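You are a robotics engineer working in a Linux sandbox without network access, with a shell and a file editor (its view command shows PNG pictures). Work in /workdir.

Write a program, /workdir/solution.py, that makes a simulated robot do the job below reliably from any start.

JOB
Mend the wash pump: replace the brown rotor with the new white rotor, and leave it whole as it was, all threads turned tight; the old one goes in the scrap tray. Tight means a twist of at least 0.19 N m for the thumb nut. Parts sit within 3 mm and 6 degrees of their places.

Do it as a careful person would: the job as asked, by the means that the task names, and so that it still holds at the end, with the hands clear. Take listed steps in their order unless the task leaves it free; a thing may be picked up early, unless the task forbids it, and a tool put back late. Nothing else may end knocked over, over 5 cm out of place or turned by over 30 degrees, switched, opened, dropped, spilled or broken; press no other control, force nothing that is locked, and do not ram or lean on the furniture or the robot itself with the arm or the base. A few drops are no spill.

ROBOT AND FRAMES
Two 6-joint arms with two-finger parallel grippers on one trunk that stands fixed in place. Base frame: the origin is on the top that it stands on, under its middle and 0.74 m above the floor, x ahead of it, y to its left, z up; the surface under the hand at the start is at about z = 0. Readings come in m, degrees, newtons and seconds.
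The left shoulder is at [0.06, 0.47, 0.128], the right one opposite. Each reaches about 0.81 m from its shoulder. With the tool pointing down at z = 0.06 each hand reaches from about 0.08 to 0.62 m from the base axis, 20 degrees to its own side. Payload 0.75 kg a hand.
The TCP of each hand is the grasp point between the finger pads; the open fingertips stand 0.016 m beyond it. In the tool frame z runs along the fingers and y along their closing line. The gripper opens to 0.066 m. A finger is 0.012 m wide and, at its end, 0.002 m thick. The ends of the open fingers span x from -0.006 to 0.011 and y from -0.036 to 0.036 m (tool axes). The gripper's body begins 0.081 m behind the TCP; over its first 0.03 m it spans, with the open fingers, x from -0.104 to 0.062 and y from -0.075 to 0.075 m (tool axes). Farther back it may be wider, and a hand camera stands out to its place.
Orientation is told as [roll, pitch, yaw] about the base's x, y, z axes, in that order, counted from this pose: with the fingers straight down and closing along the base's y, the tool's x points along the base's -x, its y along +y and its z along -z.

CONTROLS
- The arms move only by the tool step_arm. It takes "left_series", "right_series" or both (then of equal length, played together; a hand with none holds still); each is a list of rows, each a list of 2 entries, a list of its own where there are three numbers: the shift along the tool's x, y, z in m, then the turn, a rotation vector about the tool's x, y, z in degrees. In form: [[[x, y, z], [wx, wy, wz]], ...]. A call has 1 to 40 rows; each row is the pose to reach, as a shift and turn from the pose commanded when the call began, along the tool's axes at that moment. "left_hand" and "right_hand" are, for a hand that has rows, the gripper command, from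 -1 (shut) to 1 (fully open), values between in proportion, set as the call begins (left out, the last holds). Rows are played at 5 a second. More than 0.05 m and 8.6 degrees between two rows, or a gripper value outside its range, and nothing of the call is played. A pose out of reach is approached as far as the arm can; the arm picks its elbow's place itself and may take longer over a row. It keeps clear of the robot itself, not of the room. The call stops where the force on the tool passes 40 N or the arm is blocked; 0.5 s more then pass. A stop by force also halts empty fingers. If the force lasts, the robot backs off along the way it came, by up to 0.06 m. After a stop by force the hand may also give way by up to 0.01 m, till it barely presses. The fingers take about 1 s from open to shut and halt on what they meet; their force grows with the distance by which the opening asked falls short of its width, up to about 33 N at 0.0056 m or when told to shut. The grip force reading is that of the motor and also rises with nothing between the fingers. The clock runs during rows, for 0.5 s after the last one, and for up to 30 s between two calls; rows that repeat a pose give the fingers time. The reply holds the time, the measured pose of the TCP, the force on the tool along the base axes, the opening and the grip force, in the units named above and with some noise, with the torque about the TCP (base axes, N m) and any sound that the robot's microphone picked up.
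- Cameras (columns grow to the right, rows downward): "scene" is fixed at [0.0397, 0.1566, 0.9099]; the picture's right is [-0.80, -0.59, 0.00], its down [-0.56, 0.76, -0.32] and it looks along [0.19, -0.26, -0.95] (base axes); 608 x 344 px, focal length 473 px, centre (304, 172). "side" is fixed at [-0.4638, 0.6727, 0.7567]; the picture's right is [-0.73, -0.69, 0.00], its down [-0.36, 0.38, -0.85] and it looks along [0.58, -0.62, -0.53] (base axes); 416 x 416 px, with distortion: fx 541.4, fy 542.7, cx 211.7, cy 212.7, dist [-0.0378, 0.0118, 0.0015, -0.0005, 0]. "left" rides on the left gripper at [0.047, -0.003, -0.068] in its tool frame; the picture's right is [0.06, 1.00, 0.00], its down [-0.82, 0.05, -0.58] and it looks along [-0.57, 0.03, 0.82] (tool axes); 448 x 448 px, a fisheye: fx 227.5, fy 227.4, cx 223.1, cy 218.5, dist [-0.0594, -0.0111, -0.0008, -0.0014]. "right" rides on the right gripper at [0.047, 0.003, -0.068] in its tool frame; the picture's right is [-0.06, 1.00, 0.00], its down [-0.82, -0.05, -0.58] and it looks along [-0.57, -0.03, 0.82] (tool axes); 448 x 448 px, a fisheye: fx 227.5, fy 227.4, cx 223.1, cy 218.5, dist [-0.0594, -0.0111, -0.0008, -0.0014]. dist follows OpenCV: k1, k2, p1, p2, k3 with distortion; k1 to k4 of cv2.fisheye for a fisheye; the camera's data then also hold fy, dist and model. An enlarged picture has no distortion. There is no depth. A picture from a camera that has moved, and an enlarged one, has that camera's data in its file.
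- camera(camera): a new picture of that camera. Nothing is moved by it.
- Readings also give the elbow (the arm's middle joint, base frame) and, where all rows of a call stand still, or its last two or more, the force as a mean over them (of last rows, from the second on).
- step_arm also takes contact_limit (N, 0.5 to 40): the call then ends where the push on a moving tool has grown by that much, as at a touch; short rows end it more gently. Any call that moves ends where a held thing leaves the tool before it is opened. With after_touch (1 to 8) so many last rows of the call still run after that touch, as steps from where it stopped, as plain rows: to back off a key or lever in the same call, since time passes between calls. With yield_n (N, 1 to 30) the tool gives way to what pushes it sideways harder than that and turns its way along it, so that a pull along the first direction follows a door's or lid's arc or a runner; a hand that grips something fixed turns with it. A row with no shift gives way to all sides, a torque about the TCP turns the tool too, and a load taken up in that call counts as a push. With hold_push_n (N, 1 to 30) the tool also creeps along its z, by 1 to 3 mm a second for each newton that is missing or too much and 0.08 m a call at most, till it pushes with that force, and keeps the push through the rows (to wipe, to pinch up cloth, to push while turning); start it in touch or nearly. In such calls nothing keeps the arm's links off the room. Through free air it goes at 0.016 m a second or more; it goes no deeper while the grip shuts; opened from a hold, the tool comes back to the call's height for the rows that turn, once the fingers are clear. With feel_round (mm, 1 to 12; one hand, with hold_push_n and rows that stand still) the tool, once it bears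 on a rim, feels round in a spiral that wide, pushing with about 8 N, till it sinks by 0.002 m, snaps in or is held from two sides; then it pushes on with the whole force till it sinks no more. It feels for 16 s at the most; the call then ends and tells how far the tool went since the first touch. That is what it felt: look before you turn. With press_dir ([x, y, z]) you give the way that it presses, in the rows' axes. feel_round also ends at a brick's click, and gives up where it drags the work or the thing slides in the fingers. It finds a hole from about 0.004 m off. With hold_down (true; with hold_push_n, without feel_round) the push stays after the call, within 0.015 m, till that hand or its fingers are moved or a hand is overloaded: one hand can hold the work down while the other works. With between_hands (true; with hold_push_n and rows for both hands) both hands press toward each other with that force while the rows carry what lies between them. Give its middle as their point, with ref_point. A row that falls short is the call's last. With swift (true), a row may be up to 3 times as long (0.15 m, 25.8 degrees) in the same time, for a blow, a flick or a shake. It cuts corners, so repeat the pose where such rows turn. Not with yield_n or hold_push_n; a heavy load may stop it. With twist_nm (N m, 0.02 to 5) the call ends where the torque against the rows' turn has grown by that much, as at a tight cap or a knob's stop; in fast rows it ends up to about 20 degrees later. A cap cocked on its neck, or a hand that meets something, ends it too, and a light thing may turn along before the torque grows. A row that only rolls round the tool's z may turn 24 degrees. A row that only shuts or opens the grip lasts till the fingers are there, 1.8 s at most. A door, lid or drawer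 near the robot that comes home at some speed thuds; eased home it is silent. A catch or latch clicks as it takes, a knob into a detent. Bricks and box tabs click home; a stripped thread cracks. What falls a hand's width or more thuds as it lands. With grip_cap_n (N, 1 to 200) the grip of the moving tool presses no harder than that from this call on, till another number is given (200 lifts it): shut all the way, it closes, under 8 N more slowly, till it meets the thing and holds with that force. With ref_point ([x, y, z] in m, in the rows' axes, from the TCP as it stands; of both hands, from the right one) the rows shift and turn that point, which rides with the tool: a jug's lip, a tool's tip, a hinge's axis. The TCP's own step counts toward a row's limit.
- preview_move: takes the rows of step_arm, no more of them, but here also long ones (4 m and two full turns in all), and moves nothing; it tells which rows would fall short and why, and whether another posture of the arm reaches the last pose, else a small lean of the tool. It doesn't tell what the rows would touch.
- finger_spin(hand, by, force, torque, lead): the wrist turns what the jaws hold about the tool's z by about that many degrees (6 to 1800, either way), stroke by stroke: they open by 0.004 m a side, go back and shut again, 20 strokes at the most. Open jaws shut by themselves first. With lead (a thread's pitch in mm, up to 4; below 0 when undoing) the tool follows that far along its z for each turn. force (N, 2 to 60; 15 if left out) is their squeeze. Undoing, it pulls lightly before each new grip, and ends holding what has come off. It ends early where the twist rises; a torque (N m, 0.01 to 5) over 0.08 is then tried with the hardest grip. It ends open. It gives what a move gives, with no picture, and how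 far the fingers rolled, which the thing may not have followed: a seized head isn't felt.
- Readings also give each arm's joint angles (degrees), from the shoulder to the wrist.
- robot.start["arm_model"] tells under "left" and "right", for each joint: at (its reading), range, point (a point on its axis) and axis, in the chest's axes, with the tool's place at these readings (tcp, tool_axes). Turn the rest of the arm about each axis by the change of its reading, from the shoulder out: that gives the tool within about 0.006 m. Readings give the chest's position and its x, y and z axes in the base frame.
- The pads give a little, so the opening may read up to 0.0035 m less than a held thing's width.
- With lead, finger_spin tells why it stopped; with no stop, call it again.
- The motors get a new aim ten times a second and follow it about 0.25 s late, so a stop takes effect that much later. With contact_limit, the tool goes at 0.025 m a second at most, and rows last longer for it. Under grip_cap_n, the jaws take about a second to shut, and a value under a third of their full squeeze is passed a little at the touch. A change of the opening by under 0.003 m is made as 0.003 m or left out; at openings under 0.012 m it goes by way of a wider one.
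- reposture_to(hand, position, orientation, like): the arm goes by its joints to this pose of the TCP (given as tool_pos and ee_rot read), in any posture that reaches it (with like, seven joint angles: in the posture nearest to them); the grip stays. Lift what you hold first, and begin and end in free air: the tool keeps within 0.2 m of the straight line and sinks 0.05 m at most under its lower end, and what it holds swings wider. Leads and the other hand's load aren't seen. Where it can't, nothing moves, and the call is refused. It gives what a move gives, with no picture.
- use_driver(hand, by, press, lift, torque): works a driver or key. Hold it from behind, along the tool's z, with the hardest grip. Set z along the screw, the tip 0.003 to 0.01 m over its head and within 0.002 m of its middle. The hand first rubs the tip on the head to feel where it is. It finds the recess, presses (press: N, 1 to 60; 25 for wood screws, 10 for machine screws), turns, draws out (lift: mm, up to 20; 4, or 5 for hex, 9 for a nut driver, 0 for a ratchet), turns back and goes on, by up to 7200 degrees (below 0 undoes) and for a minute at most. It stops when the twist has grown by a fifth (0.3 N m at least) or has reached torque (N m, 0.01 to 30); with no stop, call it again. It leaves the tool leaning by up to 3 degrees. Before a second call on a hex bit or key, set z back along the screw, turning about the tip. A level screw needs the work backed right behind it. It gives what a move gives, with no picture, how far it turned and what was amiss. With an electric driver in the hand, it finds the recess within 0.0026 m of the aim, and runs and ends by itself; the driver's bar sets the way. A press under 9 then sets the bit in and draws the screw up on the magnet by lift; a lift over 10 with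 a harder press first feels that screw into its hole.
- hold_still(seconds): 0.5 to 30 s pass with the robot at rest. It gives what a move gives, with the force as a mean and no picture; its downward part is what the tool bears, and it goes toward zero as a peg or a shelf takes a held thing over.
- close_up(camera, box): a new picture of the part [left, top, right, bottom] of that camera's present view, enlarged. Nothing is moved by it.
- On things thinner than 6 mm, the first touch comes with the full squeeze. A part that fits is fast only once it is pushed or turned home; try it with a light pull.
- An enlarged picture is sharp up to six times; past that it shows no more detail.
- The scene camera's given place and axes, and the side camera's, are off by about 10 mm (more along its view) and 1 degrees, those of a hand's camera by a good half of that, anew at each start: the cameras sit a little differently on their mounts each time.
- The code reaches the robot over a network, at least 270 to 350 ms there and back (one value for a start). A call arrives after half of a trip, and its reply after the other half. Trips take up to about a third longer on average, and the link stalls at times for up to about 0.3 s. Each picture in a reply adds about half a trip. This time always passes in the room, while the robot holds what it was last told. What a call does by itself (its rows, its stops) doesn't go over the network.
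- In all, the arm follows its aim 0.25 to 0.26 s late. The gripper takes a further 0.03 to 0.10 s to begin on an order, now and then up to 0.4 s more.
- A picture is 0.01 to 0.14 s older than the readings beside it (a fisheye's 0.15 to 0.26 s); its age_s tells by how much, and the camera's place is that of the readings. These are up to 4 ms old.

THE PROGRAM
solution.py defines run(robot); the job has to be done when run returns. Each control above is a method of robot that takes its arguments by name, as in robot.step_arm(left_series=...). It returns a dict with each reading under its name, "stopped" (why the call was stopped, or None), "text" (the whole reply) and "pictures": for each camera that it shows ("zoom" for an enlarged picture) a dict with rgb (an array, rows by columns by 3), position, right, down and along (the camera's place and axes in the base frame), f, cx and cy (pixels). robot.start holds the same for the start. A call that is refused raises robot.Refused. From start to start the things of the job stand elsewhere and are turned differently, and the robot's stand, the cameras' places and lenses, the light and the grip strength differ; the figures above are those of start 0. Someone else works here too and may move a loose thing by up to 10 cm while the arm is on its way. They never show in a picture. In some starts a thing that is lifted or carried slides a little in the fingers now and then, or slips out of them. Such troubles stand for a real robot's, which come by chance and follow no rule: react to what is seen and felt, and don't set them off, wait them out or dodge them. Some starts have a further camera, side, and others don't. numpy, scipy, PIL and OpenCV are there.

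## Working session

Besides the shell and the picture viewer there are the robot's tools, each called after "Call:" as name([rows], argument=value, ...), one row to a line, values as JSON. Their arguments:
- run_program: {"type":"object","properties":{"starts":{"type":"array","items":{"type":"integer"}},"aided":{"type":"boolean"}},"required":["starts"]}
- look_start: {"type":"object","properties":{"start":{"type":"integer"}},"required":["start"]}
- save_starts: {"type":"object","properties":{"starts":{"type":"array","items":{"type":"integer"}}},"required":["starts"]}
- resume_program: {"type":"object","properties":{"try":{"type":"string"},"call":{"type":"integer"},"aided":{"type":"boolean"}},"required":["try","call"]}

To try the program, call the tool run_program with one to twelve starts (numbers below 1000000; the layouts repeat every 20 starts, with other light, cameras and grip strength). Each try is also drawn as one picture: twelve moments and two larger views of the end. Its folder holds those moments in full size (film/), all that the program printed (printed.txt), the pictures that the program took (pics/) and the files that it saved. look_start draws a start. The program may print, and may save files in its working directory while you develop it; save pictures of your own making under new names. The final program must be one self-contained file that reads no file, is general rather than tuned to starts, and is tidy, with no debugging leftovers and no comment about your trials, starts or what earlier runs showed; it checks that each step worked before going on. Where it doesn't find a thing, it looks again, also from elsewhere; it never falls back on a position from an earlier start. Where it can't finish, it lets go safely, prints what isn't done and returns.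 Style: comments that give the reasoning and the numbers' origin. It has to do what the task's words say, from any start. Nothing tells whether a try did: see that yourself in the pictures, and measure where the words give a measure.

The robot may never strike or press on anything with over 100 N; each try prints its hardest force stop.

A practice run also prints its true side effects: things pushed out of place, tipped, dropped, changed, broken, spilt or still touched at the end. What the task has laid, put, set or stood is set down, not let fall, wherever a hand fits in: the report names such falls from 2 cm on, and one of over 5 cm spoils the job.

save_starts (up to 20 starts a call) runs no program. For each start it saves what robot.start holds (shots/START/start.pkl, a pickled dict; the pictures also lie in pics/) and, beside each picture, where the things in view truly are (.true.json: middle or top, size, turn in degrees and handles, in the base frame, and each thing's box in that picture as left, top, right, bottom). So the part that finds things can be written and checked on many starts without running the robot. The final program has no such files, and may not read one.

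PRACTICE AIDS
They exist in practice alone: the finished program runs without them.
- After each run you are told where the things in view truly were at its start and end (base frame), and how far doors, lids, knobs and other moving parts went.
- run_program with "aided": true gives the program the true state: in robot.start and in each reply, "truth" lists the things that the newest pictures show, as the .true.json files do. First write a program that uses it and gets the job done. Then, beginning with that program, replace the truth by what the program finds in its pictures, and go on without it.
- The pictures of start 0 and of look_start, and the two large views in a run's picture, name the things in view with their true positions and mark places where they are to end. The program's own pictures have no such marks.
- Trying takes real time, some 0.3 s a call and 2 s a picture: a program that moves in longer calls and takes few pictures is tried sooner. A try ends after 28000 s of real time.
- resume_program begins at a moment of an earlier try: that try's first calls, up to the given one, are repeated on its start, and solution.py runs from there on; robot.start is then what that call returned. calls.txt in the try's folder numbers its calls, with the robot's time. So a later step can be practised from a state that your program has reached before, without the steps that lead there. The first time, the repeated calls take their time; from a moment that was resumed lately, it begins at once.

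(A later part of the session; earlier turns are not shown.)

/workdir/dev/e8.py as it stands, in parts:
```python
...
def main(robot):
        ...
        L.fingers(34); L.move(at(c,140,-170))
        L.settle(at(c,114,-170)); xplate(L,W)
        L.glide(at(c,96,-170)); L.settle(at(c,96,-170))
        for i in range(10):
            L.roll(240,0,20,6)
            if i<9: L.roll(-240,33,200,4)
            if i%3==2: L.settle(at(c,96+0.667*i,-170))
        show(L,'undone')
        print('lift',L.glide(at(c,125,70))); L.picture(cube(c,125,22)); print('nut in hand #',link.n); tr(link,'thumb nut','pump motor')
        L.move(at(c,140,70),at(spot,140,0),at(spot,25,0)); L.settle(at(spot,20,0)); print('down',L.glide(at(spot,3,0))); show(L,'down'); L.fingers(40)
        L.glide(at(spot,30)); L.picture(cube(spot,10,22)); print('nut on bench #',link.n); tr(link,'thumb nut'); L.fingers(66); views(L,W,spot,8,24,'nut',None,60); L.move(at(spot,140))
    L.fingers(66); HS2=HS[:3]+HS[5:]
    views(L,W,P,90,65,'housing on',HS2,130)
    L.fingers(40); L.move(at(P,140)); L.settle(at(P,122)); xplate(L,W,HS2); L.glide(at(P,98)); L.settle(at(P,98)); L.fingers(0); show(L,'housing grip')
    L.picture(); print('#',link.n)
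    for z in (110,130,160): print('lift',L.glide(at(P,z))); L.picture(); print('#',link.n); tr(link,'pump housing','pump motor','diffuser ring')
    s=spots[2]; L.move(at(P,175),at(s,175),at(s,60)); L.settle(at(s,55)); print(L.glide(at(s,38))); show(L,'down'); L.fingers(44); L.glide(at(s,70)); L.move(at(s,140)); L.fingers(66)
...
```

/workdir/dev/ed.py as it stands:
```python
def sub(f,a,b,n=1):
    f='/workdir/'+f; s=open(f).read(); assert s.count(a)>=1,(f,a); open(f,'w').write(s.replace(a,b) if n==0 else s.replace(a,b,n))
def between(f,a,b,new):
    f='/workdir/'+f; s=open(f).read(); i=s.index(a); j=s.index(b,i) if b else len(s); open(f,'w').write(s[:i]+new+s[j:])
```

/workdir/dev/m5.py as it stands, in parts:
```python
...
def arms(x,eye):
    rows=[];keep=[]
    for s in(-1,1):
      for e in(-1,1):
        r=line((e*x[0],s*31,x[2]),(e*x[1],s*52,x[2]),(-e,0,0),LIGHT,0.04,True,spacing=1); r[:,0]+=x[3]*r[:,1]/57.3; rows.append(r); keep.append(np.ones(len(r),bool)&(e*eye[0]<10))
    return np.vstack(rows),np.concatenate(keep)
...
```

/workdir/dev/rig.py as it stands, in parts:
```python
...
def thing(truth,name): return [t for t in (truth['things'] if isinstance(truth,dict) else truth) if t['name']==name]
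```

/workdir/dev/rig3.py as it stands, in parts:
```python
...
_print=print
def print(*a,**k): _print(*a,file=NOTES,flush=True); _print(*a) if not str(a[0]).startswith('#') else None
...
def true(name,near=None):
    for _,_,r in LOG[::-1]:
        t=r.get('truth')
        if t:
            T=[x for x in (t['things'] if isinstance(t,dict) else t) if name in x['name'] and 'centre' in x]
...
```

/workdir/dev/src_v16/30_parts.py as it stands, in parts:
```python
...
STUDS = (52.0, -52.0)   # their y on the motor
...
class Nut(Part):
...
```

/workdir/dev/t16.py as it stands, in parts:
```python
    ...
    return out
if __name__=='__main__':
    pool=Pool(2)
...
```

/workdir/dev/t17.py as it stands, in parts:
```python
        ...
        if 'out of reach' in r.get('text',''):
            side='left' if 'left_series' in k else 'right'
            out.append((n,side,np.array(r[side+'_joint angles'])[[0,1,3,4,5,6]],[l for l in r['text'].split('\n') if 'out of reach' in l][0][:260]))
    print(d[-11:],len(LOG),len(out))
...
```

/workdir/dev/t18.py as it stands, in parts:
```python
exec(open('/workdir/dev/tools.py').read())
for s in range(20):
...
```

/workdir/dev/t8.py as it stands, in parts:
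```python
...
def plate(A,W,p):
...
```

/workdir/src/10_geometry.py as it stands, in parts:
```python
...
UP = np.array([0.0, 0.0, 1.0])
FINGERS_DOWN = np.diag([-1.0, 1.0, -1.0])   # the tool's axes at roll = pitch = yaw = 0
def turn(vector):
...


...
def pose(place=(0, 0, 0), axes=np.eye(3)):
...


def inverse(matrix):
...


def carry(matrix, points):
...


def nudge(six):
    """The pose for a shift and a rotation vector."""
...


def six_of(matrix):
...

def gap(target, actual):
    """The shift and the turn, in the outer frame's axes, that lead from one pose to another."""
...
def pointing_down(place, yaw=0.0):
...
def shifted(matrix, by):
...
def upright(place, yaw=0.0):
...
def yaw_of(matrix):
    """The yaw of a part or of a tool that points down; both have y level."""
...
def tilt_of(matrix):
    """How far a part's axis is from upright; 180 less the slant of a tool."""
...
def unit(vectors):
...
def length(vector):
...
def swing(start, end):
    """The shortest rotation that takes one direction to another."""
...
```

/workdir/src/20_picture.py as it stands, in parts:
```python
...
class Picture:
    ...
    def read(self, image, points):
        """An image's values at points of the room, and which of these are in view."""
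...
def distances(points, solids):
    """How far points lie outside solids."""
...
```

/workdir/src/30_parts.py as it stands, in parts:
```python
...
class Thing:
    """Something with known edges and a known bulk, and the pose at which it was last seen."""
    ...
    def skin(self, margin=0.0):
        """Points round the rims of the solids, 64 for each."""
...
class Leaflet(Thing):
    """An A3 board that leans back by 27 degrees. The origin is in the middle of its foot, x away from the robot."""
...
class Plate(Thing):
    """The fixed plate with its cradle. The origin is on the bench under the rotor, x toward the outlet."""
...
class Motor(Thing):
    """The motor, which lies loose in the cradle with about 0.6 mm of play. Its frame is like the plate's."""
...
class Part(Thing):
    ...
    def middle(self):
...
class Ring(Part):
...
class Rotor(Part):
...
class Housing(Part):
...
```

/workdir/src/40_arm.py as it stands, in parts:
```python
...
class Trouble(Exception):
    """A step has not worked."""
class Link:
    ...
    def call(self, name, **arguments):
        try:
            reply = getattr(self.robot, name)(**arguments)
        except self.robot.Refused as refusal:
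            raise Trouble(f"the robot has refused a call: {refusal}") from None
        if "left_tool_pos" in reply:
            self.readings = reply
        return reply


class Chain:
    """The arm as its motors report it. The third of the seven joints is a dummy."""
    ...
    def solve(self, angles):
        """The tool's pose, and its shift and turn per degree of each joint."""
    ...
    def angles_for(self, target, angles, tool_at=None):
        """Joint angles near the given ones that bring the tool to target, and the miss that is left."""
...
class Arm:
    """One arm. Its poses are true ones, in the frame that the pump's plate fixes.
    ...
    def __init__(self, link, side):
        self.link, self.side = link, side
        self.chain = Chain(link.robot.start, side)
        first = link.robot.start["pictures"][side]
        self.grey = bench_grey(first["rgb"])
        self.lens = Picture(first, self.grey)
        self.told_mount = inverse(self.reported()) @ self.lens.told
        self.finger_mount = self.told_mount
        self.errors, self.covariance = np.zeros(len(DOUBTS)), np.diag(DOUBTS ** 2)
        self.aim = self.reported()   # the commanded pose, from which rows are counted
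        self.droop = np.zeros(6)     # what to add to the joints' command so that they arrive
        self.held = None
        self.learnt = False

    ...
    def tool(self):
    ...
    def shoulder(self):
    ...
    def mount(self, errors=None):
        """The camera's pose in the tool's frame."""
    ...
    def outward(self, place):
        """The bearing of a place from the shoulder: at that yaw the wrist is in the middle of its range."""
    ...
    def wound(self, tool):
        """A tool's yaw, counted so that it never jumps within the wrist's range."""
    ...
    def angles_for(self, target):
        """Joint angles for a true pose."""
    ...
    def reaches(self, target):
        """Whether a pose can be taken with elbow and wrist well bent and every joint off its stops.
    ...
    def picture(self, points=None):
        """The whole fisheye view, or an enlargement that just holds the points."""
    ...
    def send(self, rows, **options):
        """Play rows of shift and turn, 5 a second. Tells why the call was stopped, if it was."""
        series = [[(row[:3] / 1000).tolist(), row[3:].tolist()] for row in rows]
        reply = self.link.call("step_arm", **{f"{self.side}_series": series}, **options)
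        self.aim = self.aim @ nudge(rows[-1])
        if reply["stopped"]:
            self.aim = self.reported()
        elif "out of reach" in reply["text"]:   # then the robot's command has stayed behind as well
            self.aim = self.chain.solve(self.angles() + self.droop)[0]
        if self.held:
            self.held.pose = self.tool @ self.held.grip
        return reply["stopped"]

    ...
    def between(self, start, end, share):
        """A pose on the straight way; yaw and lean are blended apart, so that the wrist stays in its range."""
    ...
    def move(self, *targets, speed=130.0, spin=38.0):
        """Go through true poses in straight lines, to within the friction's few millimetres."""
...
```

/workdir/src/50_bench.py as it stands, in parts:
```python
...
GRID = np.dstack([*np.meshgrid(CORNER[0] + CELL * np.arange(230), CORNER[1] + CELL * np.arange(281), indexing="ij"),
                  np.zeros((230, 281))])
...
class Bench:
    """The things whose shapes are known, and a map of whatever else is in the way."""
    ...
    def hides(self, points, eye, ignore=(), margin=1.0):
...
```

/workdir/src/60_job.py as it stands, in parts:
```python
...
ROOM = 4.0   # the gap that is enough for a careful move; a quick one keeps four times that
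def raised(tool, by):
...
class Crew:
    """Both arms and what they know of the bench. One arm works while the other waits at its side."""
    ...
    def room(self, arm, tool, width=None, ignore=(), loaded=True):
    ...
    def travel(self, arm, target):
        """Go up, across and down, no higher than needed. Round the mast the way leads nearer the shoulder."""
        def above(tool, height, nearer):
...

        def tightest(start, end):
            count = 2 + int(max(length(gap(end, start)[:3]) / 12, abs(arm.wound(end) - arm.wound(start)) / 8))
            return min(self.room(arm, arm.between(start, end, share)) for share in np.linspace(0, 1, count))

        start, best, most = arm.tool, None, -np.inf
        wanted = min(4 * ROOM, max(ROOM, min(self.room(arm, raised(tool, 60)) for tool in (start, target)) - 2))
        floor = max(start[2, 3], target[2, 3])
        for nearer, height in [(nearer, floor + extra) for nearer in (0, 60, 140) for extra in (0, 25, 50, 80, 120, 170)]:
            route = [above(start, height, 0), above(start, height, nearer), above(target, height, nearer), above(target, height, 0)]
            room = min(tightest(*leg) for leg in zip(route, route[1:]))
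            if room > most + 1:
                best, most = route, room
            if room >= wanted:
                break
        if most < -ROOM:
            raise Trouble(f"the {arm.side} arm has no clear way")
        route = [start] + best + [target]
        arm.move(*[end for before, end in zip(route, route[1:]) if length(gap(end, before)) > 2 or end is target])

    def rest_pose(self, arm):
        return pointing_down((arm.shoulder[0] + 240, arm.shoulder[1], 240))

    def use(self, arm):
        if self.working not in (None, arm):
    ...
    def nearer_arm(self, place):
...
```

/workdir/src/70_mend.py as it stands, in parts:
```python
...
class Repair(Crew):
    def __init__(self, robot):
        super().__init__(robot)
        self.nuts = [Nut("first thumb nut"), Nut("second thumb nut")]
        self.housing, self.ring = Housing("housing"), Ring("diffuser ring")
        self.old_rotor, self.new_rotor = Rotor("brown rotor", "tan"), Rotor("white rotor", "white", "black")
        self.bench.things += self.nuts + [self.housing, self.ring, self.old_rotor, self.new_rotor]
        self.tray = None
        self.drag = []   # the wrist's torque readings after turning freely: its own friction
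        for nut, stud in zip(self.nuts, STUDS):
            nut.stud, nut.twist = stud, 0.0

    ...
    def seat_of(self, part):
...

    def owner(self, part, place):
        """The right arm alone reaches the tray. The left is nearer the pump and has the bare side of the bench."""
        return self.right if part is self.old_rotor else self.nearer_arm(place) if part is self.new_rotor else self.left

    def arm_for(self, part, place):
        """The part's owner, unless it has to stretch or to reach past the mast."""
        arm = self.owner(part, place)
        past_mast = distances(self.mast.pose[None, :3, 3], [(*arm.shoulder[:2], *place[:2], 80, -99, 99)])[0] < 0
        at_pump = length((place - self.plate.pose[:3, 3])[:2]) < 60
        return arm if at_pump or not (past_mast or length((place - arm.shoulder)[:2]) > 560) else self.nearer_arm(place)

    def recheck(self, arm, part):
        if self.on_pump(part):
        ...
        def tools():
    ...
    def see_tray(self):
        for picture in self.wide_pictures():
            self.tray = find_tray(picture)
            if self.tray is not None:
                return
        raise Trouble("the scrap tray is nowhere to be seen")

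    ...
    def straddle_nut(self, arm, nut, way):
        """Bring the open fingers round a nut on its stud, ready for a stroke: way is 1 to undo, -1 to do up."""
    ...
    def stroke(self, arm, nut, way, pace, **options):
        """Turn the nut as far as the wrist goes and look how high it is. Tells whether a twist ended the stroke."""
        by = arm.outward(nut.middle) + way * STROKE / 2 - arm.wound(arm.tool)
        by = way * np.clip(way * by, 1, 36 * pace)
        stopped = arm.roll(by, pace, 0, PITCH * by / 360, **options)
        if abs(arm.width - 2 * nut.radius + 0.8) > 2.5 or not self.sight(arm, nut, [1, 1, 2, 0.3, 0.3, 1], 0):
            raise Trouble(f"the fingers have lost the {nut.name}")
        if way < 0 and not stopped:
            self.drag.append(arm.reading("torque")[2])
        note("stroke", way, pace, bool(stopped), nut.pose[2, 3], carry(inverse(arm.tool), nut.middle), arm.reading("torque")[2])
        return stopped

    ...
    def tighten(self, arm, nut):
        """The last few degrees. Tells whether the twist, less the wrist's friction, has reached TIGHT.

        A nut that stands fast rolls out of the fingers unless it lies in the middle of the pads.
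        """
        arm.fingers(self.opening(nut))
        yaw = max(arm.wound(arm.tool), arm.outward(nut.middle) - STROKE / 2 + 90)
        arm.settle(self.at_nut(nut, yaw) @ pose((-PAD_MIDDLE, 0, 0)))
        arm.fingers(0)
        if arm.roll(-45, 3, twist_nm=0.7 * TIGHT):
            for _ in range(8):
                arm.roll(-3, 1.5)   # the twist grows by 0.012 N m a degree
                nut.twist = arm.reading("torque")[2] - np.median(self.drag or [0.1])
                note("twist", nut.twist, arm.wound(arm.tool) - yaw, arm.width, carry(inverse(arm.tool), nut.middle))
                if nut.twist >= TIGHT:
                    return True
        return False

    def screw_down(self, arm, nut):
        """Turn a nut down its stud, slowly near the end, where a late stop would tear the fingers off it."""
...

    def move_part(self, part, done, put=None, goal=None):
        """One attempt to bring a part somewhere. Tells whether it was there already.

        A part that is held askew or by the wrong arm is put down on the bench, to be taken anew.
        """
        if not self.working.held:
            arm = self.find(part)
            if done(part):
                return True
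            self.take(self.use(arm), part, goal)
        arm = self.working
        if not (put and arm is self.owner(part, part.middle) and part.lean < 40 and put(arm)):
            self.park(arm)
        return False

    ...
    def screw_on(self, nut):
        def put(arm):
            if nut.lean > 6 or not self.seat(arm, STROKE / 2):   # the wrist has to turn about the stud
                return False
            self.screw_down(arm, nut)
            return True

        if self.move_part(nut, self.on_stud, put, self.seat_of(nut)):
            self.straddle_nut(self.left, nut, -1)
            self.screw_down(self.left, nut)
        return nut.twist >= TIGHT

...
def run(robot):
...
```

```bash
cd /workdir && cat > dev/mock.py <<'EOF'
# kinematic dry run with mocked vision: tests the planning and the recovery logic
exec(open('/workdir/dev/tools.py').read())
import traceback,time,io,contextlib
from types import SimpleNamespace as NS
from multiprocessing import Pool
W=None
def note(*a): pass
class World:
    class Refused(Exception): pass
    def __init__(s,layout,seed,p):
        s.rng=np.random.default_rng(seed); s.p=p; s.log=[]; s.calls=0; s.clock=0; s.drops=0; s.hits={}
        s.start=pickle.load(open(f'/workdir/shots/{layout}/start.pkl','rb')); T={}
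        for f in glob.glob(f'/workdir/shots/{layout}/pics/*.true.json'):
            for x in json.load(open(f))['things']: T[x['name']]=x
        c=lambda n:1000*np.array(T[n]['centre'])*(1,1,0)
        P=upright(c('pump motor')+(14,0,0))
        s.plate,s.motor=Plate('plate',P),Motor('motor',P); s.mast=Thing('mast',np.eye(4)); s.mast.solids=[(0,0,0,0,52,0,60),(0,0,0,0,22,60,900)]
        s.leaflet=Leaflet('leaflet',upright(c('leaflet'),T['leaflet']['yaw']+90)@pose((-96.5,0,0)))
        s.trueleaf=Thing('leaflet',s.leaflet.pose); s.trueleaf.solids=[(x+15,-190,x+15,190,15,0,min(2*x,265)) for x in range(2,190,6)]
        s.tray=Thing('tray',upright(c('scrap tray'),T['scrap tray']['yaw'])); s.tray.solids=[(-73,y,73,y,2,0,30) for y in (-53,53)]+[(x,-53,x,53,2,0,30) for x in (-73,73)]
        s.parts={p.name:p for p in [Nut('first thumb nut',P@pose((0,52,90))),Nut('second thumb nut',P@pose((0,-52,90))),Housing('housing',P@pose((0,0,58))),Ring('diffuser ring',P@pose((0,0,58))),Rotor('brown rotor'),Rotor('white rotor')]}
        s.parts['brown rotor'].pose=P@pose((0,0,32)); s.parts['white rotor'].pose=upright(c('white rotor'))
        s.bench=Bench([s.plate,s.motor,s.mast,s.trueleaf,s.tray]+list(s.parts.values()))
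        s.arms={}
        for side in('left','right'):
            ch=Chain(s.start,side); q=np.array(s.start[side+'_joint angles'])[Chain.JOINTS]
            s.arms[side]=NS(chain=ch,q=q,tool=ch.solve(q)[0],width=66.,held=None,shoulder=ch.points[1],side=side)
        s.start.update(s.reply())
    def say(s,*a): s.log.append(f'{s.calls} '+' '.join(str(x) for x in a))
    def reply(s,stopped=None,text=''):
        r=dict(stopped=stopped,text=text,clock=s.clock)
        for side,a in s.arms.items():
            r.update({side+'_tool_pos':a.tool[:3,3]/1000,side+'_ee_rot':Rotation.from_matrix(a.tool[:3,:3]@FINGERS_DOWN).as_euler('xyz',degrees=True),side+'_joint angles':np.insert(a.q,2,0),side+'_width':a.width/1000,side+'_torque':[0,0,getattr(a,'twist',0.1)]})
        return r
    def stud(s,p):
        l=carry(inverse(s.plate.pose),p.pose[:3,3]); return isinstance(p,Nut) and min(length(l[:2]-(0,y)) for y in STUDS)<2 and l[2]<97
    def rest(s,p,xy,tilt,yaw):
        if isinstance(p,Housing) and tilt==90: axes=turn([0,0,yaw])@turn([0,-90,0])
        elif isinstance(p,Housing) and tilt==120: axes=turn([0,0,yaw])@turn([0,s.rng.choice([-120,120]),0])
        else: axes=turn([0,0,yaw])@turn([tilt,0,0])
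        l=carry(inverse(s.tray.pose),np.r_[xy,0]); z=4*(abs(l[0])<73 and abs(l[1])<53)
        p.pose=pose(np.r_[xy-axes[:2,2]*p.height/2,z-(p.skin()@axes[2]).min()],axes)
    def free(s,p): return all(distances(carry(inverse(t.pose),carry(p.pose,p.skin(-0.3))),t.solids).min()>0 for t in s.bench.things if t is not p) and distances(carry(inverse(s.plate.pose),p.middle[None]*(1,1,0)),s.plate.solids)[0]>0
    def fall(s,p):
        at=p.middle[:2]; s.drops+=1
        for k in range(500):
            s.rest(p,at+s.rng.normal(0,45+k/4,2),s.rng.choice(p.rests),s.rng.uniform(0,360))
            if s.free(p): break
        s.say('DROP',p.name,p.middle.round(),round(tilt_of(p.pose)))
    def step_arm(s,**k):
        s.calls+=1; side='left' if 'left_series' in k else 'right'; a=s.arms[side]; rows=k[side+'_series']; text=''
        assert 1<=len(rows)<=40
        where=[f.name for f in traceback.extract_stack() if f.filename.endswith(('60_job.py','70_mend.py')) and f.name not in('run','persist','move_part','put')]
        if side+'_hand' in k:
            w=33*(k[side+'_hand']+1)
            if w==0 and not a.held:
                a.width=0
                for p in s.parts.values():
                    l=carry(inverse(a.tool)@p.pose,(0,0,p.waist+4))
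                    if length(l[:2])<12 and -8<l[2]<16: a.held=p; p.grip=inverse(a.tool)@p.pose; a.width=2*p.radius-0.8; a.z0=a.tool[2,3]; a.slip=s.rng.random()<s.p and s.drops<3
            elif w>0:
                a.width=w; p=a.held; a.held=None
                if p is not None and p.pose[2,3]<28 or p is not None and tilt_of(p.pose)>10:
                    t=tilt_of(p.pose); low=carry(p.pose,p.skin())[:,2].min(); n=min(p.rests,key=lambda r:abs(r-t)+(0 if r else 15))
                    if low>12: s.say('LET FALL',p.name,low)
                    yaw=yaw_of(p.pose) if t<10 else np.degrees(np.arctan2(p.pose[0,2],-p.pose[1,2]))
                    if isinstance(p,Housing) and n: yaw=yaw_of(p.pose)
                    s.rest(p,p.middle[:2],n,yaw); s.say('set',p.name,p.middle.round(),round(t),'->',n)
                elif p is not None and not s.stud(p): p.pose[2,3]=max(p.pose[2,3],p.seat)
        t0=a.tool; last=np.eye(4)
        for i,(sh,ro) in enumerate(rows):
            n=nudge(np.r_[1000*np.array(sh),ro]); d=six_of(inverse(last)@n); last=n; s.clock+=0.2
            if length(d[:3])>50 or length(d[3:])>(24 if length(d[3:5])<1e-6 else 8.6): raise s.Refused(f'row {d}')
            q,miss=a.chain.angles_for(t0@n,a.q)
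            if miss>0.5: text='out of reach'; s.hits['reach '+'>'.join(where)]=miss
            old=a.tool; a.q=q; a.tool=a.chain.solve(q)[0]; p=a.held
            if p is not None and s.stud(p) and where[-1] in('stroke','tighten'):
                z=p.pose[2,3]-d[5]/360; a.twist=0.1+max(0,90-z)*360*0.012; p.pose[2,3]=min(z,96); p.grip=inverse(a.tool)@p.pose
                if z<90-0.03 and 'twist_nm' in k: return s.reply('twist')
            elif p is not None:
                p.pose=a.tool@p.grip
                if a.slip and a.tool[2,3]>a.z0+20: a.held=None; a.width=0; s.fall(p); return s.reply('held thing left the tool')
            if length(d)>4 or i==len(rows)-1:
                for t in s.bench.things:
                    if t is p or t in(s.plate,s.motor) and False: continue
                    load=carry(p.grip,p.skin()) if p is not None and where[-1] in('travel',) else None
                    r=Bench.room(NS(heights=s.bench.heights,known=lambda ig:[t]),a,a.tool,a.width,(),load)
                    if r<-4.5: key=f'hit {t.name} '+'>'.join(where); s.hits[key]=min(r,s.hits.get(key,0))
        return s.reply(None,text)
    def truemap(s):
        m=np.zeros(GRID.shape[:2],bool)
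        l=carry(inverse(s.tray.pose),GRID); m|=(np.abs(l[...,0])<78)&(np.abs(l[...,1])<58)
        for t in s.bench.things:
            near=np.linalg.norm(GRID-t.pose[:3,3]*(1,1,0),axis=-1)<t.span+60
            for z in(4,12,25): m[near]|=distances(carry(inverse(t.pose),GRID[near]+z*UP),t.solids)<1
        return m
def _picture(self,points=None): W.calls+=1; return NS(pose=self.tool@self.mount())
Arm.picture=_picture
def _sight(self,arm,thing,slack,reach=25,depths=(0,),least=0.5):
    W.calls+=1; t=W.parts.get(thing.name)
    if t is None: return True
    if length(t.middle-thing.middle)>15 or t.pose[:3,2]@thing.pose[:3,2]<0.9: return False
    thing.pose=t.pose.copy(); return True
Crew.sight=_sight
def _see_plate(self,arm,guess=None): W.calls+=1; arm.learnt=True; return True
Crew.see_plate=_see_plate
def _scene(self): self.leaflet.pose=W.leaflet.pose; return NS(pose=pose((40,150,910)))
Crew.scene_picture=_scene
best_fit=lambda *a,**k:NS(share=1,view=a[2])
find_pump=lambda p:W.plate.pose
find_tray=lambda p:W.tray.pose[:3,3]+4*UP if length((p.pose-W.tray.pose)[:2,3])<0.8*p.pose[2,3] else None
def _survey(self,picture):
    eye=picture.pose[:3,3]; seen=np.linalg.norm(GRID-eye,axis=-1)<1.45*eye[2]; plain=~W.truemap()
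    shown=~self.hides(GRID[seen],eye,margin=5)
    self.bare[seen],self.clutter[seen]=shown&plain[seen],shown&~plain[seen]
    self.heights=30.0*cv2.morphologyEx(self.clutter.astype(np.uint8),cv2.MORPH_OPEN,np.ones((2,2),np.uint8))
Bench.survey=_survey
def spots_like(picture,part,tops):
    c=carry(W.parts[part.name].pose,part.heart*UP); c[2]=part.heart
    return c[None] if length((picture.pose[:3,3]-c)[:2])<0.9*picture.pose[2,3] else np.zeros((0,3))
likely_poses=lambda picture,part,spot,sup:[W.parts[part.name].pose]
def _judge(self,arm,picture,part,guesses):
    t=W.parts[part.name]; return [NS(pose=t.pose.copy(),share=float(length((g-t.pose)[:3,3])<12),colour=1,worth=1) for g in guesses]
Repair.judge=_judge
_shake=Arm.shake_to
WIGGLE=WIGGLE[-8:]*0
def one(a):
    global W
    W=World(*a); t=time.process_time(); out=io.StringIO()
    class O:
        def write(s,x): x.strip() and W.say('>>',x)
    with contextlib.redirect_stdout(O()):
        try: run(W)
        except Exception: W.say(traceback.format_exc())
    ok='mended' in W.log[-1]
    L=W.log if (not ok or V) else [l for l in W.log if 'DROP' in l or '>>' in l and 'slipped' not in l and 'left the tool' not in l and 'mended' not in l]
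    return f'== {a} {"ok" if ok else "FAIL"} calls {W.calls} cpu {time.process_time()-t:.0f}\n'+''.join('   '+l+'\n' for l in L)+''.join(f'   !! {k} {v:.1f}\n' for k,v in W.hits.items())
if __name__=='__main__':
    p=float(sys.argv[1]); seed=int(sys.argv[2]); L=[int(x) for x in sys.argv[3:]] or range(20); V=len(L)<3
    for r in Pool(2).imap(one,[(l,seed*100+l,p) for l in L]): print(r,end='',flush=True)
EOF
time OMP_NUM_THREADS=1 python dev/mock.py 0 0 3 8
```

```text
== (3, 3, 0.0) FAIL calls 218 cpu 35
   81 set first thumb nut [216. 256.   7.] 0 -> 0
   137 set second thumb nut [168. 208.   7.] 0 -> 0
   164 set housing [328. 256.  28.] 0 -> 0
   182 >> the fingers have not closed on the diffuser ring; trying again
   198 >> the fingers have not closed on the diffuser ring; trying again
   214 >> Stopped, since the fingers have not closed on the diffuser ring. Not done: take off the diffuser ring, put the brown rotor in the scrap tray, put in the white rotor, put in the diffuser ring, put in the housing, screw on the first thumb nut, screw on the second thumb nut, check that the first thumb nut is tight, take the hands away.
   !! hit diffuser ring take_off>take>grasp -6.3
== (8, 8, 0.0) FAIL calls 215 cpu 31
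   78 set first thumb nut [248. 304.   7.] 0 -> 0
   133 set second thumb nut [184. 304.   7.] 0 -> 0
   161 set housing [248. 416.  28.] 0 -> 0
   179 >> the fingers have not closed on the diffuser ring; trying again
   195 >> the fingers have not closed on the diffuser ring; trying again
   211 >> Stopped, since the fingers have not closed on the diffuser ring. Not done: take off the diffuser ring, put the brown rotor in the scrap tray, put in the white rotor, put in the diffuser ring, put in the housing, screw on the first thumb nut, screw on the second thumb nut, check that the first thumb nut is tight, take the hands away.
   !! hit diffuser ring take_off>take>grasp -6.3
real	0m35.341s
user	1m4.849s
sys	0m0.985s
```

```bash
cd /workdir && python - <<'EOF'
exec(open('dev/ed.py').read())
sub('dev/mock.py',"a.slip=s.rng.random()<s.p and s.drops<3","a.slip=s.rng.random()<s.p and s.drops<3; break")
sub('dev/mock.py',"                    if t is p or t in(s.plate,s.motor) and False: continue\n","                    if t is p or t not in(s.mast,s.trueleaf) and a.tool[2,3]>190: continue\n")
sub('dev/mock.py',"_shake=Arm.shake_to","""import functools
_hp=hand_points; _hpc=functools.lru_cache(None)(_hp); hand_points=lambda w:_hpc(round(w))""")
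EOF
cat > dev/prof.py <<'EOF'
import sys; sys.argv=['x']
exec(open('/workdir/dev/mock.py').read().split("if __name__")[0]); V=1
import cProfile,pstats
cProfile.run('print(one((8,8,0)))','/tmp/p'); pstats.Stats('/tmp/p').sort_stats('cumtime').print_stats(28)
EOF
time OMP_NUM_THREADS=1 python dev/prof.py | cut -c1-170
```

```text
== (8, 8, 0) ok calls 457 cpu 39
   78 set first thumb nut [248. 304.   7.] 0 -> 0
   133 set second thumb nut [184. 304.   7.] 0 -> 0
   161 set housing [248. 416.  28.] 0 -> 0
   188 set diffuser ring [312. 336.  12.] 0 -> 0
   236 set brown rotor [ 301. -148.   27.] 0 -> 0
   457 >> The pump is mended; twist on the nuts: 0.40 N m and 0.33 N m

Fri Dec 25 17:27:39 2026    /tmp/p

         19143330 function calls (19143098 primitive calls) in 38.909 seconds

   Ordered by: cumulative time
   List reduced from 515 to 28 due to restriction <28>

   ncalls  tottime  percall  cumtime  percall filename:lineno(function)
        1    0.000    0.000   38.909   38.909 {built-in method builtins.exec}
        1    0.000    0.000   38.909   38.909 <string>:1(<module>)
        1    0.001    0.001   38.909   38.909 <string>:128(one)
        1    0.000    0.000   38.904   38.904 /workdir/src/70_mend.py:532(run)
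       15    0.000    0.000   38.886    2.592 /workdir/src/70_mend.py:410(persist)
       18    0.000    0.000   31.464    1.748 /workdir/src/70_mend.py:436(move_part)
       20    0.000    0.000   17.066    0.853 /workdir/src/70_mend.py:120(find)
    21680    1.356    0.000   15.937    0.001 /workdir/src/50_bench.py:165(room)
      291    0.008    0.000   15.535    0.053 /workdir/src/40_arm.py:221(send)
      291    0.002    0.000   15.450    0.053 /workdir/src/40_arm.py:16(call)
      291    0.140    0.000   15.448    0.053 <string>:50(step_arm)
    28202    6.521    0.000   13.490    0.000 /workdir/src/20_picture.py:172(distances)
       23    0.000    0.000   13.352    0.581 /workdir/src/60_job.py:151(survey)
       23    0.022    0.001   13.331    0.580 <string>:112(_survey)
       59    0.002    0.000   11.672    0.198 /workdir/src/60_job.py:53(travel)
        8    0.000    0.000   11.537    1.442 /workdir/src/70_mend.py:451(take_off)
       25    0.048    0.002   10.379    0.415 /workdir/src/50_bench.py:136(hides)
      230    6.610    0.029   10.281    0.045 /workdir/src/20_picture.py:154(hidden)
      182    0.005    0.000    8.932    0.049 /workdir/src/40_arm.py:234(play)
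        2    0.000    0.000    8.568    4.284 /workdir/src/70_mend.py:461(throw_away)
       10    0.000    0.000    8.180    0.818 /workdir/src/70_mend.py:428(take)
       33    0.000    0.000    7.534    0.228 /workdir/src/60_job.py:85(use)
        2    0.000    0.000    7.236    3.618 /workdir/src/60_job.py:198(calibrate)
       32    0.001    0.000    7.117    0.222 /workdir/src/60_job.py:93(look_at)
   835514    6.282    0.000    6.282    0.000 {method 'reduce' of 'numpy.ufunc' objects}
       62    0.003    0.000    6.273    0.101 /workdir/src/40_arm.py:302(roll)
       66    0.004    0.000    6.105    0.092 /workdir/src/40_arm.py:248(move)


real	0m39.351s
user	0m38.558s
sys	0m0.776s
```

```bash
cd /workdir && time OMP_NUM_THREADS=1 python dev/mock.py 0 0 2>&1 | cut -c1-220
```

```text
== (0, 0, 0.0) ok calls 457 cpu 33
== (1, 1, 0.0) ok calls 462 cpu 32
== (2, 2, 0.0) ok calls 458 cpu 33
== (3, 3, 0.0) ok calls 466 cpu 35
== (4, 4, 0.0) ok calls 456 cpu 32
== (5, 5, 0.0) ok calls 460 cpu 34
== (6, 6, 0.0) ok calls 461 cpu 35
== (7, 7, 0.0) ok calls 468 cpu 36
== (8, 8, 0.0) ok calls 457 cpu 32
== (9, 9, 0.0) FAIL calls 711 cpu 108
   99 set first thumb nut [184. 144.   7.] 0 -> 0
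   155 set second thumb nut [184. 208.   7.] 0 -> 0
   184 set housing [ 72. 160.  28.] 0 -> 0
   211 set diffuser ring [248. 240.  12.] 0 -> 0
   243 set brown rotor [ 235. -247.   27.] 0 -> 0
   415 set second thumb nut [184. 144.   7.] 0 -> 0
   435 set second thumb nut [152. 176.   7.] 0 -> 0
   455 set second thumb nut [200. 144.   7.] 0 -> 0
   475 set second thumb nut [168. 176.   7.] 0 -> 0
   496 set second thumb nut [184. 128.   7.] 0 -> 0
   517 set second thumb nut [168. 176.   7.] 0 -> 0
   538 set second thumb nut [184. 128.   7.] 0 -> 0
   559 set second thumb nut [168. 176.   7.] 0 -> 0
   580 set second thumb nut [184. 128.   7.] 0 -> 0
   601 set second thumb nut [168. 176.   7.] 0 -> 0
   622 set second thumb nut [184. 128.   7.] 0 -> 0
   643 set second thumb nut [168. 176.   7.] 0 -> 0
   664 set second thumb nut [184. 128.   7.] 0 -> 0
   685 set second thumb nut [168. 176.   7.] 0 -> 0
   706 set second thumb nut [184. 128.   7.] 0 -> 0
   707 >> Stopped, since fifteen attempts have failed. Not done: screw on the second thumb nut, check that the first thumb nut is tight, take the hands away.
   !! hit mast find_room>look_at>travel -21.1
== (10, 10, 0.0) ok calls 464 cpu 40
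== (11, 11, 0.0) ok calls 458 cpu 37
== (12, 12, 0.0) ok calls 461 cpu 36
== (13, 13, 0.0) ok calls 457 cpu 35
== (14, 14, 0.0) ok calls 463 cpu 39
== (15, 15, 0.0) ok calls 457 cpu 35
== (16, 16, 0.0) ok calls 477 cpu 46
== (17, 17, 0.0) ok calls 460 cpu 37
multiprocessing.pool.RemoteTraceback: 
"""
Traceback (most recent call last):
  File "/workdir/dev/mock.py", line 130, in one
    W=World(*a); t=time.process_time(); out=io.StringIO()
  File "/workdir/dev/mock.py", line 18, in __init__
    s.leaflet=Leaflet('leaflet',upright(c('leaflet'),T['leaflet']['yaw']+90)@pose((-96.5,0,0)))
                                        ~^^^^^^^^^^^
  File "/workdir/dev/mock.py", line 15, in <lambda>
    c=lambda n:1000*np.array(T[n]['centre'])*(1,1,0)
                             ~^^^
KeyError: 'leaflet'
"""

The above exception was the direct cause of the following exception:

Traceback (most recent call last):
  File "/workdir/dev/mock.py", line 141, in <module>
    for r in Pool(2).imap(one,[(l,seed*100+l,p) for l in L]): print(r,end='',flush=True)
             ~~~~~~~~~~~~^^^^^^^^^^^^^^^^^^^^^^^^^^^^^^^^^^^
KeyError: 'leaflet'
real	6m4.678s
user	11m53.976s
sys	0m10.282s
```

```bash
cd /workdir && python - <<'EOF'
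exec(open('dev/ed.py').read())
sub('dev/mock.py',"        c=lambda n:","        T.setdefault('leaflet',dict(centre=[0.52,0.15,0],yaw=-90))\n        c=lambda n:")
EOF
cat > /tmp/d.py <<'EOF'
import sys; sys.argv=['x']
exec(open('/workdir/dev/mock.py').read().split("if __name__")[0]); V=1
_m=Arm.move
def mv(self,*T,**k):
    _print(self.side,self.tool[:3,3],round(self.wound(self.tool)),'->',[(t[:3,3].round(),round(self.wound(t)),round(180-tilt_of(t))) for t in T],W.hits,file=sys.stderr); _m(self,*T,**k)
Arm.move=mv; _print=print
_s=Repair.steps; Repair.steps=lambda s:_s(s)[:3]
print(one((9,9,0)))
EOF
OMP_NUM_THREADS=1 python /tmp/d.py 2>&1 | tail -8 | cut -c1-400
```

```text
left [173.28 -26.08 221.44] -77 -> [(array([158.,  42., 221.]), -77, 0), (array([158.,  42., 161.]), -77, 0)] {}
left [158.07  42.25 161.44] -77 -> [(array([158.,  42., 171.]), -77, 0), (array([206., -22., 171.]), -7, 0), (array([206., -22., 171.]), -7, 0)] {}
left [205.92 -21.95 171.44] -7 -> [(array([146., -49., 171.]), -132, 0), (array([146., -49., 171.]), -132, 0)] {}
left [146.22 -49.13 171.44] -132 -> [(array([107., 188., 381.]), -132, 0), (array([166., 200., 381.]), -69, 0), (array([203., 107., 261.]), -69, 0)] {}
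== (9, 9, 0) ok calls 49 cpu 17
   49 >> The pump is mended; twist on the nuts: 0.00 N m and 0.00 N m
   !! hit mast find_room>look_at>travel -21.1
```

```bash
cd /workdir && python - <<'EOF'
exec(open('dev/ed.py').read())
between('src/60_job.py',"        def tightest(start, end):","    def rest_pose",'''        def tightest(start, end):
            way, turned = gap(end, start)[:3], abs(arm.wound(end) - arm.wound(start))
            if length(way[:2]) < 2 and turned < 2 and length(start[:3, 2] - end[:3, 2]) < 0.05:
                return np.inf   # straight up or down, as onto a part
            return min(self.room(arm, arm.between(start, end, share))
                       for share in np.linspace(0, 1, 2 + int(max(length(way) / 12, turned / 8))))

        start, best, most = arm.tool, None, -np.inf
        wanted = min(4 * ROOM, max(ROOM, min(self.room(arm, raised(tool, 60)) for tool in (start, target)) - 2))
        floor = max(start[2, 3], target[2, 3])
        for nearer, height in [(nearer, floor + extra) for nearer in (0, 60, 140) for extra in (0, 25, 50, 80, 120, 170)]:
            route = [start, above(start, height, 0), above(start, height, nearer),
                     above(target, height, nearer), above(target, height, 0), target]
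            room = min(tightest(*leg) for leg in zip(route, route[1:]))
            if room > most + 1:
                best, most = route, room
            if room >= wanted:
                break
        if most < -ROOM:
            raise Trouble(f"the {arm.side} arm has no clear way")
        arm.move(*[end for before, end in zip(best, best[1:]) if length(gap(end, before)) > 2 or end is target])

''')
between('src/70_mend.py',"    def owner(self, part, place):","    def arm_for",'''    def owner(self, part, place):
        """The arm that has to hold a part to bring it where it belongs.

        The right arm alone reaches the tray. The left has the bare side of the bench, and
        it can point straight down over the pump up to 545 from its shoulder.
        """
        seat = self.seat_of(part)[:3, 3]
        if isinstance(part, Rotor):
            return self.right if part is self.old_rotor else self.nearer_arm(place)
        return self.left if length((seat - self.left.shoulder)[:2]) < 545 else self.nearer_arm(seat)

''')
sub('src/70_mend.py',"        self.drag = []   # the wrist's torque readings after turning freely: its own friction\n","")
sub('src/70_mend.py',"self.drag.append","arm.drag.append")
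sub('src/70_mend.py',"np.median(self.drag or","np.median(arm.drag or")
sub('src/40_arm.py',"        self.held = None\n        self.learnt","        self.drag = []               # the wrist's torque readings after turning freely: its own friction\n        self.held = None\n        self.learnt")
sub('src/70_mend.py',"""            self.straddle_nut(self.left, nut, -1)
            self.screw_down(self.left, nut)""","""            self.straddle_nut(self.working, nut, -1)
            self.screw_down(self.working, nut)""")
EOF
time OMP_NUM_THREADS=1 python dev/mock.py 0 0 9 18 19 16 2>&1 | cut -c1-220
```

```text
== (9, 9, 0.0) FAIL calls 45 cpu 23
   45 >> a place is out of the left arm's reach; trying again
   45 >> a place is out of the left arm's reach; trying again
   45 >> Stopped, since a place is out of the left arm's reach. Not done: find bare bench for the parts, take off the first thumb nut, take off the second thumb nut, take off the housing, take off the diffuser ring, put 
   45 >> a place is out of the left arm's reach; trying again
   45 >> a place is out of the left arm's reach; trying again
== (18, 18, 0.0) ok calls 459 cpu 41
== (19, 19, 0.0) ok calls 460 cpu 37
== (16, 16, 0.0) ok calls 477 cpu 45
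real	1m26.797s
user	2m22.643s
sys	0m3.368s
```

```bash
cd /workdir && python - <<'EOF'
exec(open('dev/ed.py').read())
between('src/60_job.py',"    def travel(self, arm, target):","        def tightest",'''    def travel(self, arm, target):
        """Go up, across and down, no higher than needed.

        Round the mast the way leads nearer the shoulder, with the wrist unwound.
        """
        def above(tool, height, nearer=None):
            place = np.r_[tool[:2, 3], max(height, tool[2, 3])]
            tool = pose(place, tool[:3, :3] if nearer is None else swing(-UP, tool[:3, 2]) @ pointing_down(place, arm.outward(place))[:3, :3])
            inward = unit((arm.shoulder - place) * (1, 1, 0))
            return next((shifted(tool, step * inward) for step in range(nearer or 0, 300, 20) if arm.reaches(shifted(tool, step * inward))), None)

''')
between('src/60_job.py',"        for nearer, height in [(nearer","            if room > most + 1:",'''        for nearer, height in [(nearer, floor + extra) for nearer in (None, 0, 60, 140) for extra in (0, 25, 50, 80, 120, 170)]:
            route = [start, above(start, height), above(start, height, nearer), above(target, height, nearer), above(target, height), target]
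            route = [tool for tool in route if tool is not None]
            room = min(tightest(*leg) for leg in zip(route, route[1:]))
''')
EOF
time OMP_NUM_THREADS=1 python dev/mock.py 0 0 9 16 2>&1 | cut -c1-220
```

```text
== (9, 9, 0.0) ok calls 473 cpu 37
   98 set first thumb nut [184. 144.   7.] 0 -> 0
   156 set second thumb nut [ 104. -144.    7.] 0 -> 0
   187 set housing [184. 256.  28.] 0 -> 0
   214 set diffuser ring [120. 176.  12.] 0 -> 0
   247 set brown rotor [ 235. -247.   27.] 0 -> 0
   473 >> The pump is mended; twist on the nuts: 0.40 N m and 0.33 N m
== (16, 16, 0.0) ok calls 477 cpu 48
   111 set first thumb nut [184. 192.   7.] 0 -> 0
   166 set second thumb nut [184. 256.   7.] 0 -> 0
   194 set housing [296. 192.  28.] 0 -> 0
   221 set diffuser ring [120. 224.  12.] 0 -> 0
   254 set brown rotor [ 262. -177.   27.] 0 -> 0
   477 >> The pump is mended; twist on the nuts: 0.40 N m and 0.33 N m
real	0m48.754s
user	1m23.732s
sys	0m2.103s
```

```bash
cd /workdir && time OMP_NUM_THREADS=1 timeout 570 python dev/mock.py 0.25 1 2>&1 | cut -c1-220
```

```text
== (0, 100, 0.25) ok calls 457 cpu 43
== (1, 101, 0.25) ok calls 651 cpu 140
   294 DROP diffuser ring [154. 161.  13.] 180
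   410 DROP housing [266. 160.  27.] 120
   541 DROP second thumb nut [184. 173.  12.] 90
   575 >> the left arm has no clear way; trying again
   !! hit housing put_in>take>straddle -10.3
== (2, 102, 0.25) FAIL calls 237 cpu 72
   78 set first thumb nut [184. 256.   7.] 0 -> 0
   127 DROP second thumb nut [80. 69.  7.] 0
   127 >> the left arm was stopped: held thing left the tool; trying again
   176 >> the second thumb nut is nowhere to be seen; trying again
   206 >> the second thumb nut is nowhere to be seen; trying again
   236 >> Stopped, since the second thumb nut is nowhere to be seen. Not done: take off the second thumb nut, take off the housing, take off the diffuser ring, put the brown rotor in the scrap tray, put in the white roto
== (3, 103, 0.25) ok calls 523 cpu 59
   129 DROP second thumb nut [244. -72.   7.] 0
   338 DROP housing [107. 239.  28.] 0
== (4, 104, 0.25) ok calls 498 cpu 42
   319 DROP housing [312. 369.  29.] 90
== (5, 105, 0.25) ok calls 460 cpu 44
== (6, 106, 0.25) ok calls 536 cpu 56
   230 DROP brown rotor [269. -72.  15.] 75
   458 DROP second thumb nut [242. 276.   7.] 0
== (7, 107, 0.25) ok calls 526 cpu 66
   94 DROP first thumb nut [245. 161.  12.] 90
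   122 DROP first thumb nut [172. 183.   7.] 0
   234 DROP diffuser ring [414.  46.  23.] 90
== (8, 108, 0.25) ok calls 512 cpu 63
   126 DROP second thumb nut [215.   5.   7.] 0
   160 DROP housing [256.  53.  51.] 120
   187 DROP housing [271.  18.  29.] 90
   !! hit housing take_off>take>straddle -9.2
== (9, 109, 0.25) ok calls 666 cpu 90
   149 DROP second thumb nut [ 218. -116.    7.] 180
   304 DROP housing [188. 108.  29.] 90
   358 DROP diffuser ring [259.  73.  23.] 90
== (10, 110, 0.25) ok calls 557 cpu 81
   92 DROP first thumb nut [262. 122.  12.] 90
   129 >> the left arm has no clear way; trying again
   149 DROP first thumb nut [171. 225.   7.] 0
   205 DROP second thumb nut [279. -64.   7.] 0
   !! hit plate screw_on>park>set_down -5.1
   !! hit motor screw_on>park>set_down -5.1
   !! hit mast screw_on>park>set_down -5.1
   !! hit leaflet screw_on>park>set_down -5.1
   !! hit tray screw_on>park>set_down -5.1
   !! hit first thumb nut screw_on>park>set_down -5.1
   !! hit housing screw_on>park>set_down -5.1
   !! hit diffuser ring screw_on>park>set_down -5.1
   !! hit brown rotor screw_on>park>set_down -5.1
   !! hit white rotor screw_on>park>set_down -5.1
== (11, 111, 0.25) ok calls 558 cpu 62
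   71 DROP first thumb nut [231. 220.   7.] 0
   330 DROP housing [189. 278.  27.] 120
   381 DROP housing [308. 404.  28.] 0
   !! hit housing put_in>take>straddle -10.9
== (12, 112, 0.25) ok calls 518 cpu 51
   230 DROP brown rotor [268. -66.  15.] 75
== (13, 113, 0.25) ok calls 628 cpu 95
   71 DROP first thumb nut [379. -17.   7.] 180
   151 DROP first thumb nut [278. -43.   7.] 180
   480 DROP first thumb nut [185. 297.  12.] 90
== (14, 114, 0.25) ok calls 526 cpu 81
   146 DROP second thumb nut [344.  33.   7.] 0
   180 DROP housing [383.  81.  27.] 120
   236 DROP housing [151. 338.  28.] 0
   !! hit housing take_off>take>straddle -5.8
real	9m30.014s
user	0m0.380s
sys	0m0.035s
```

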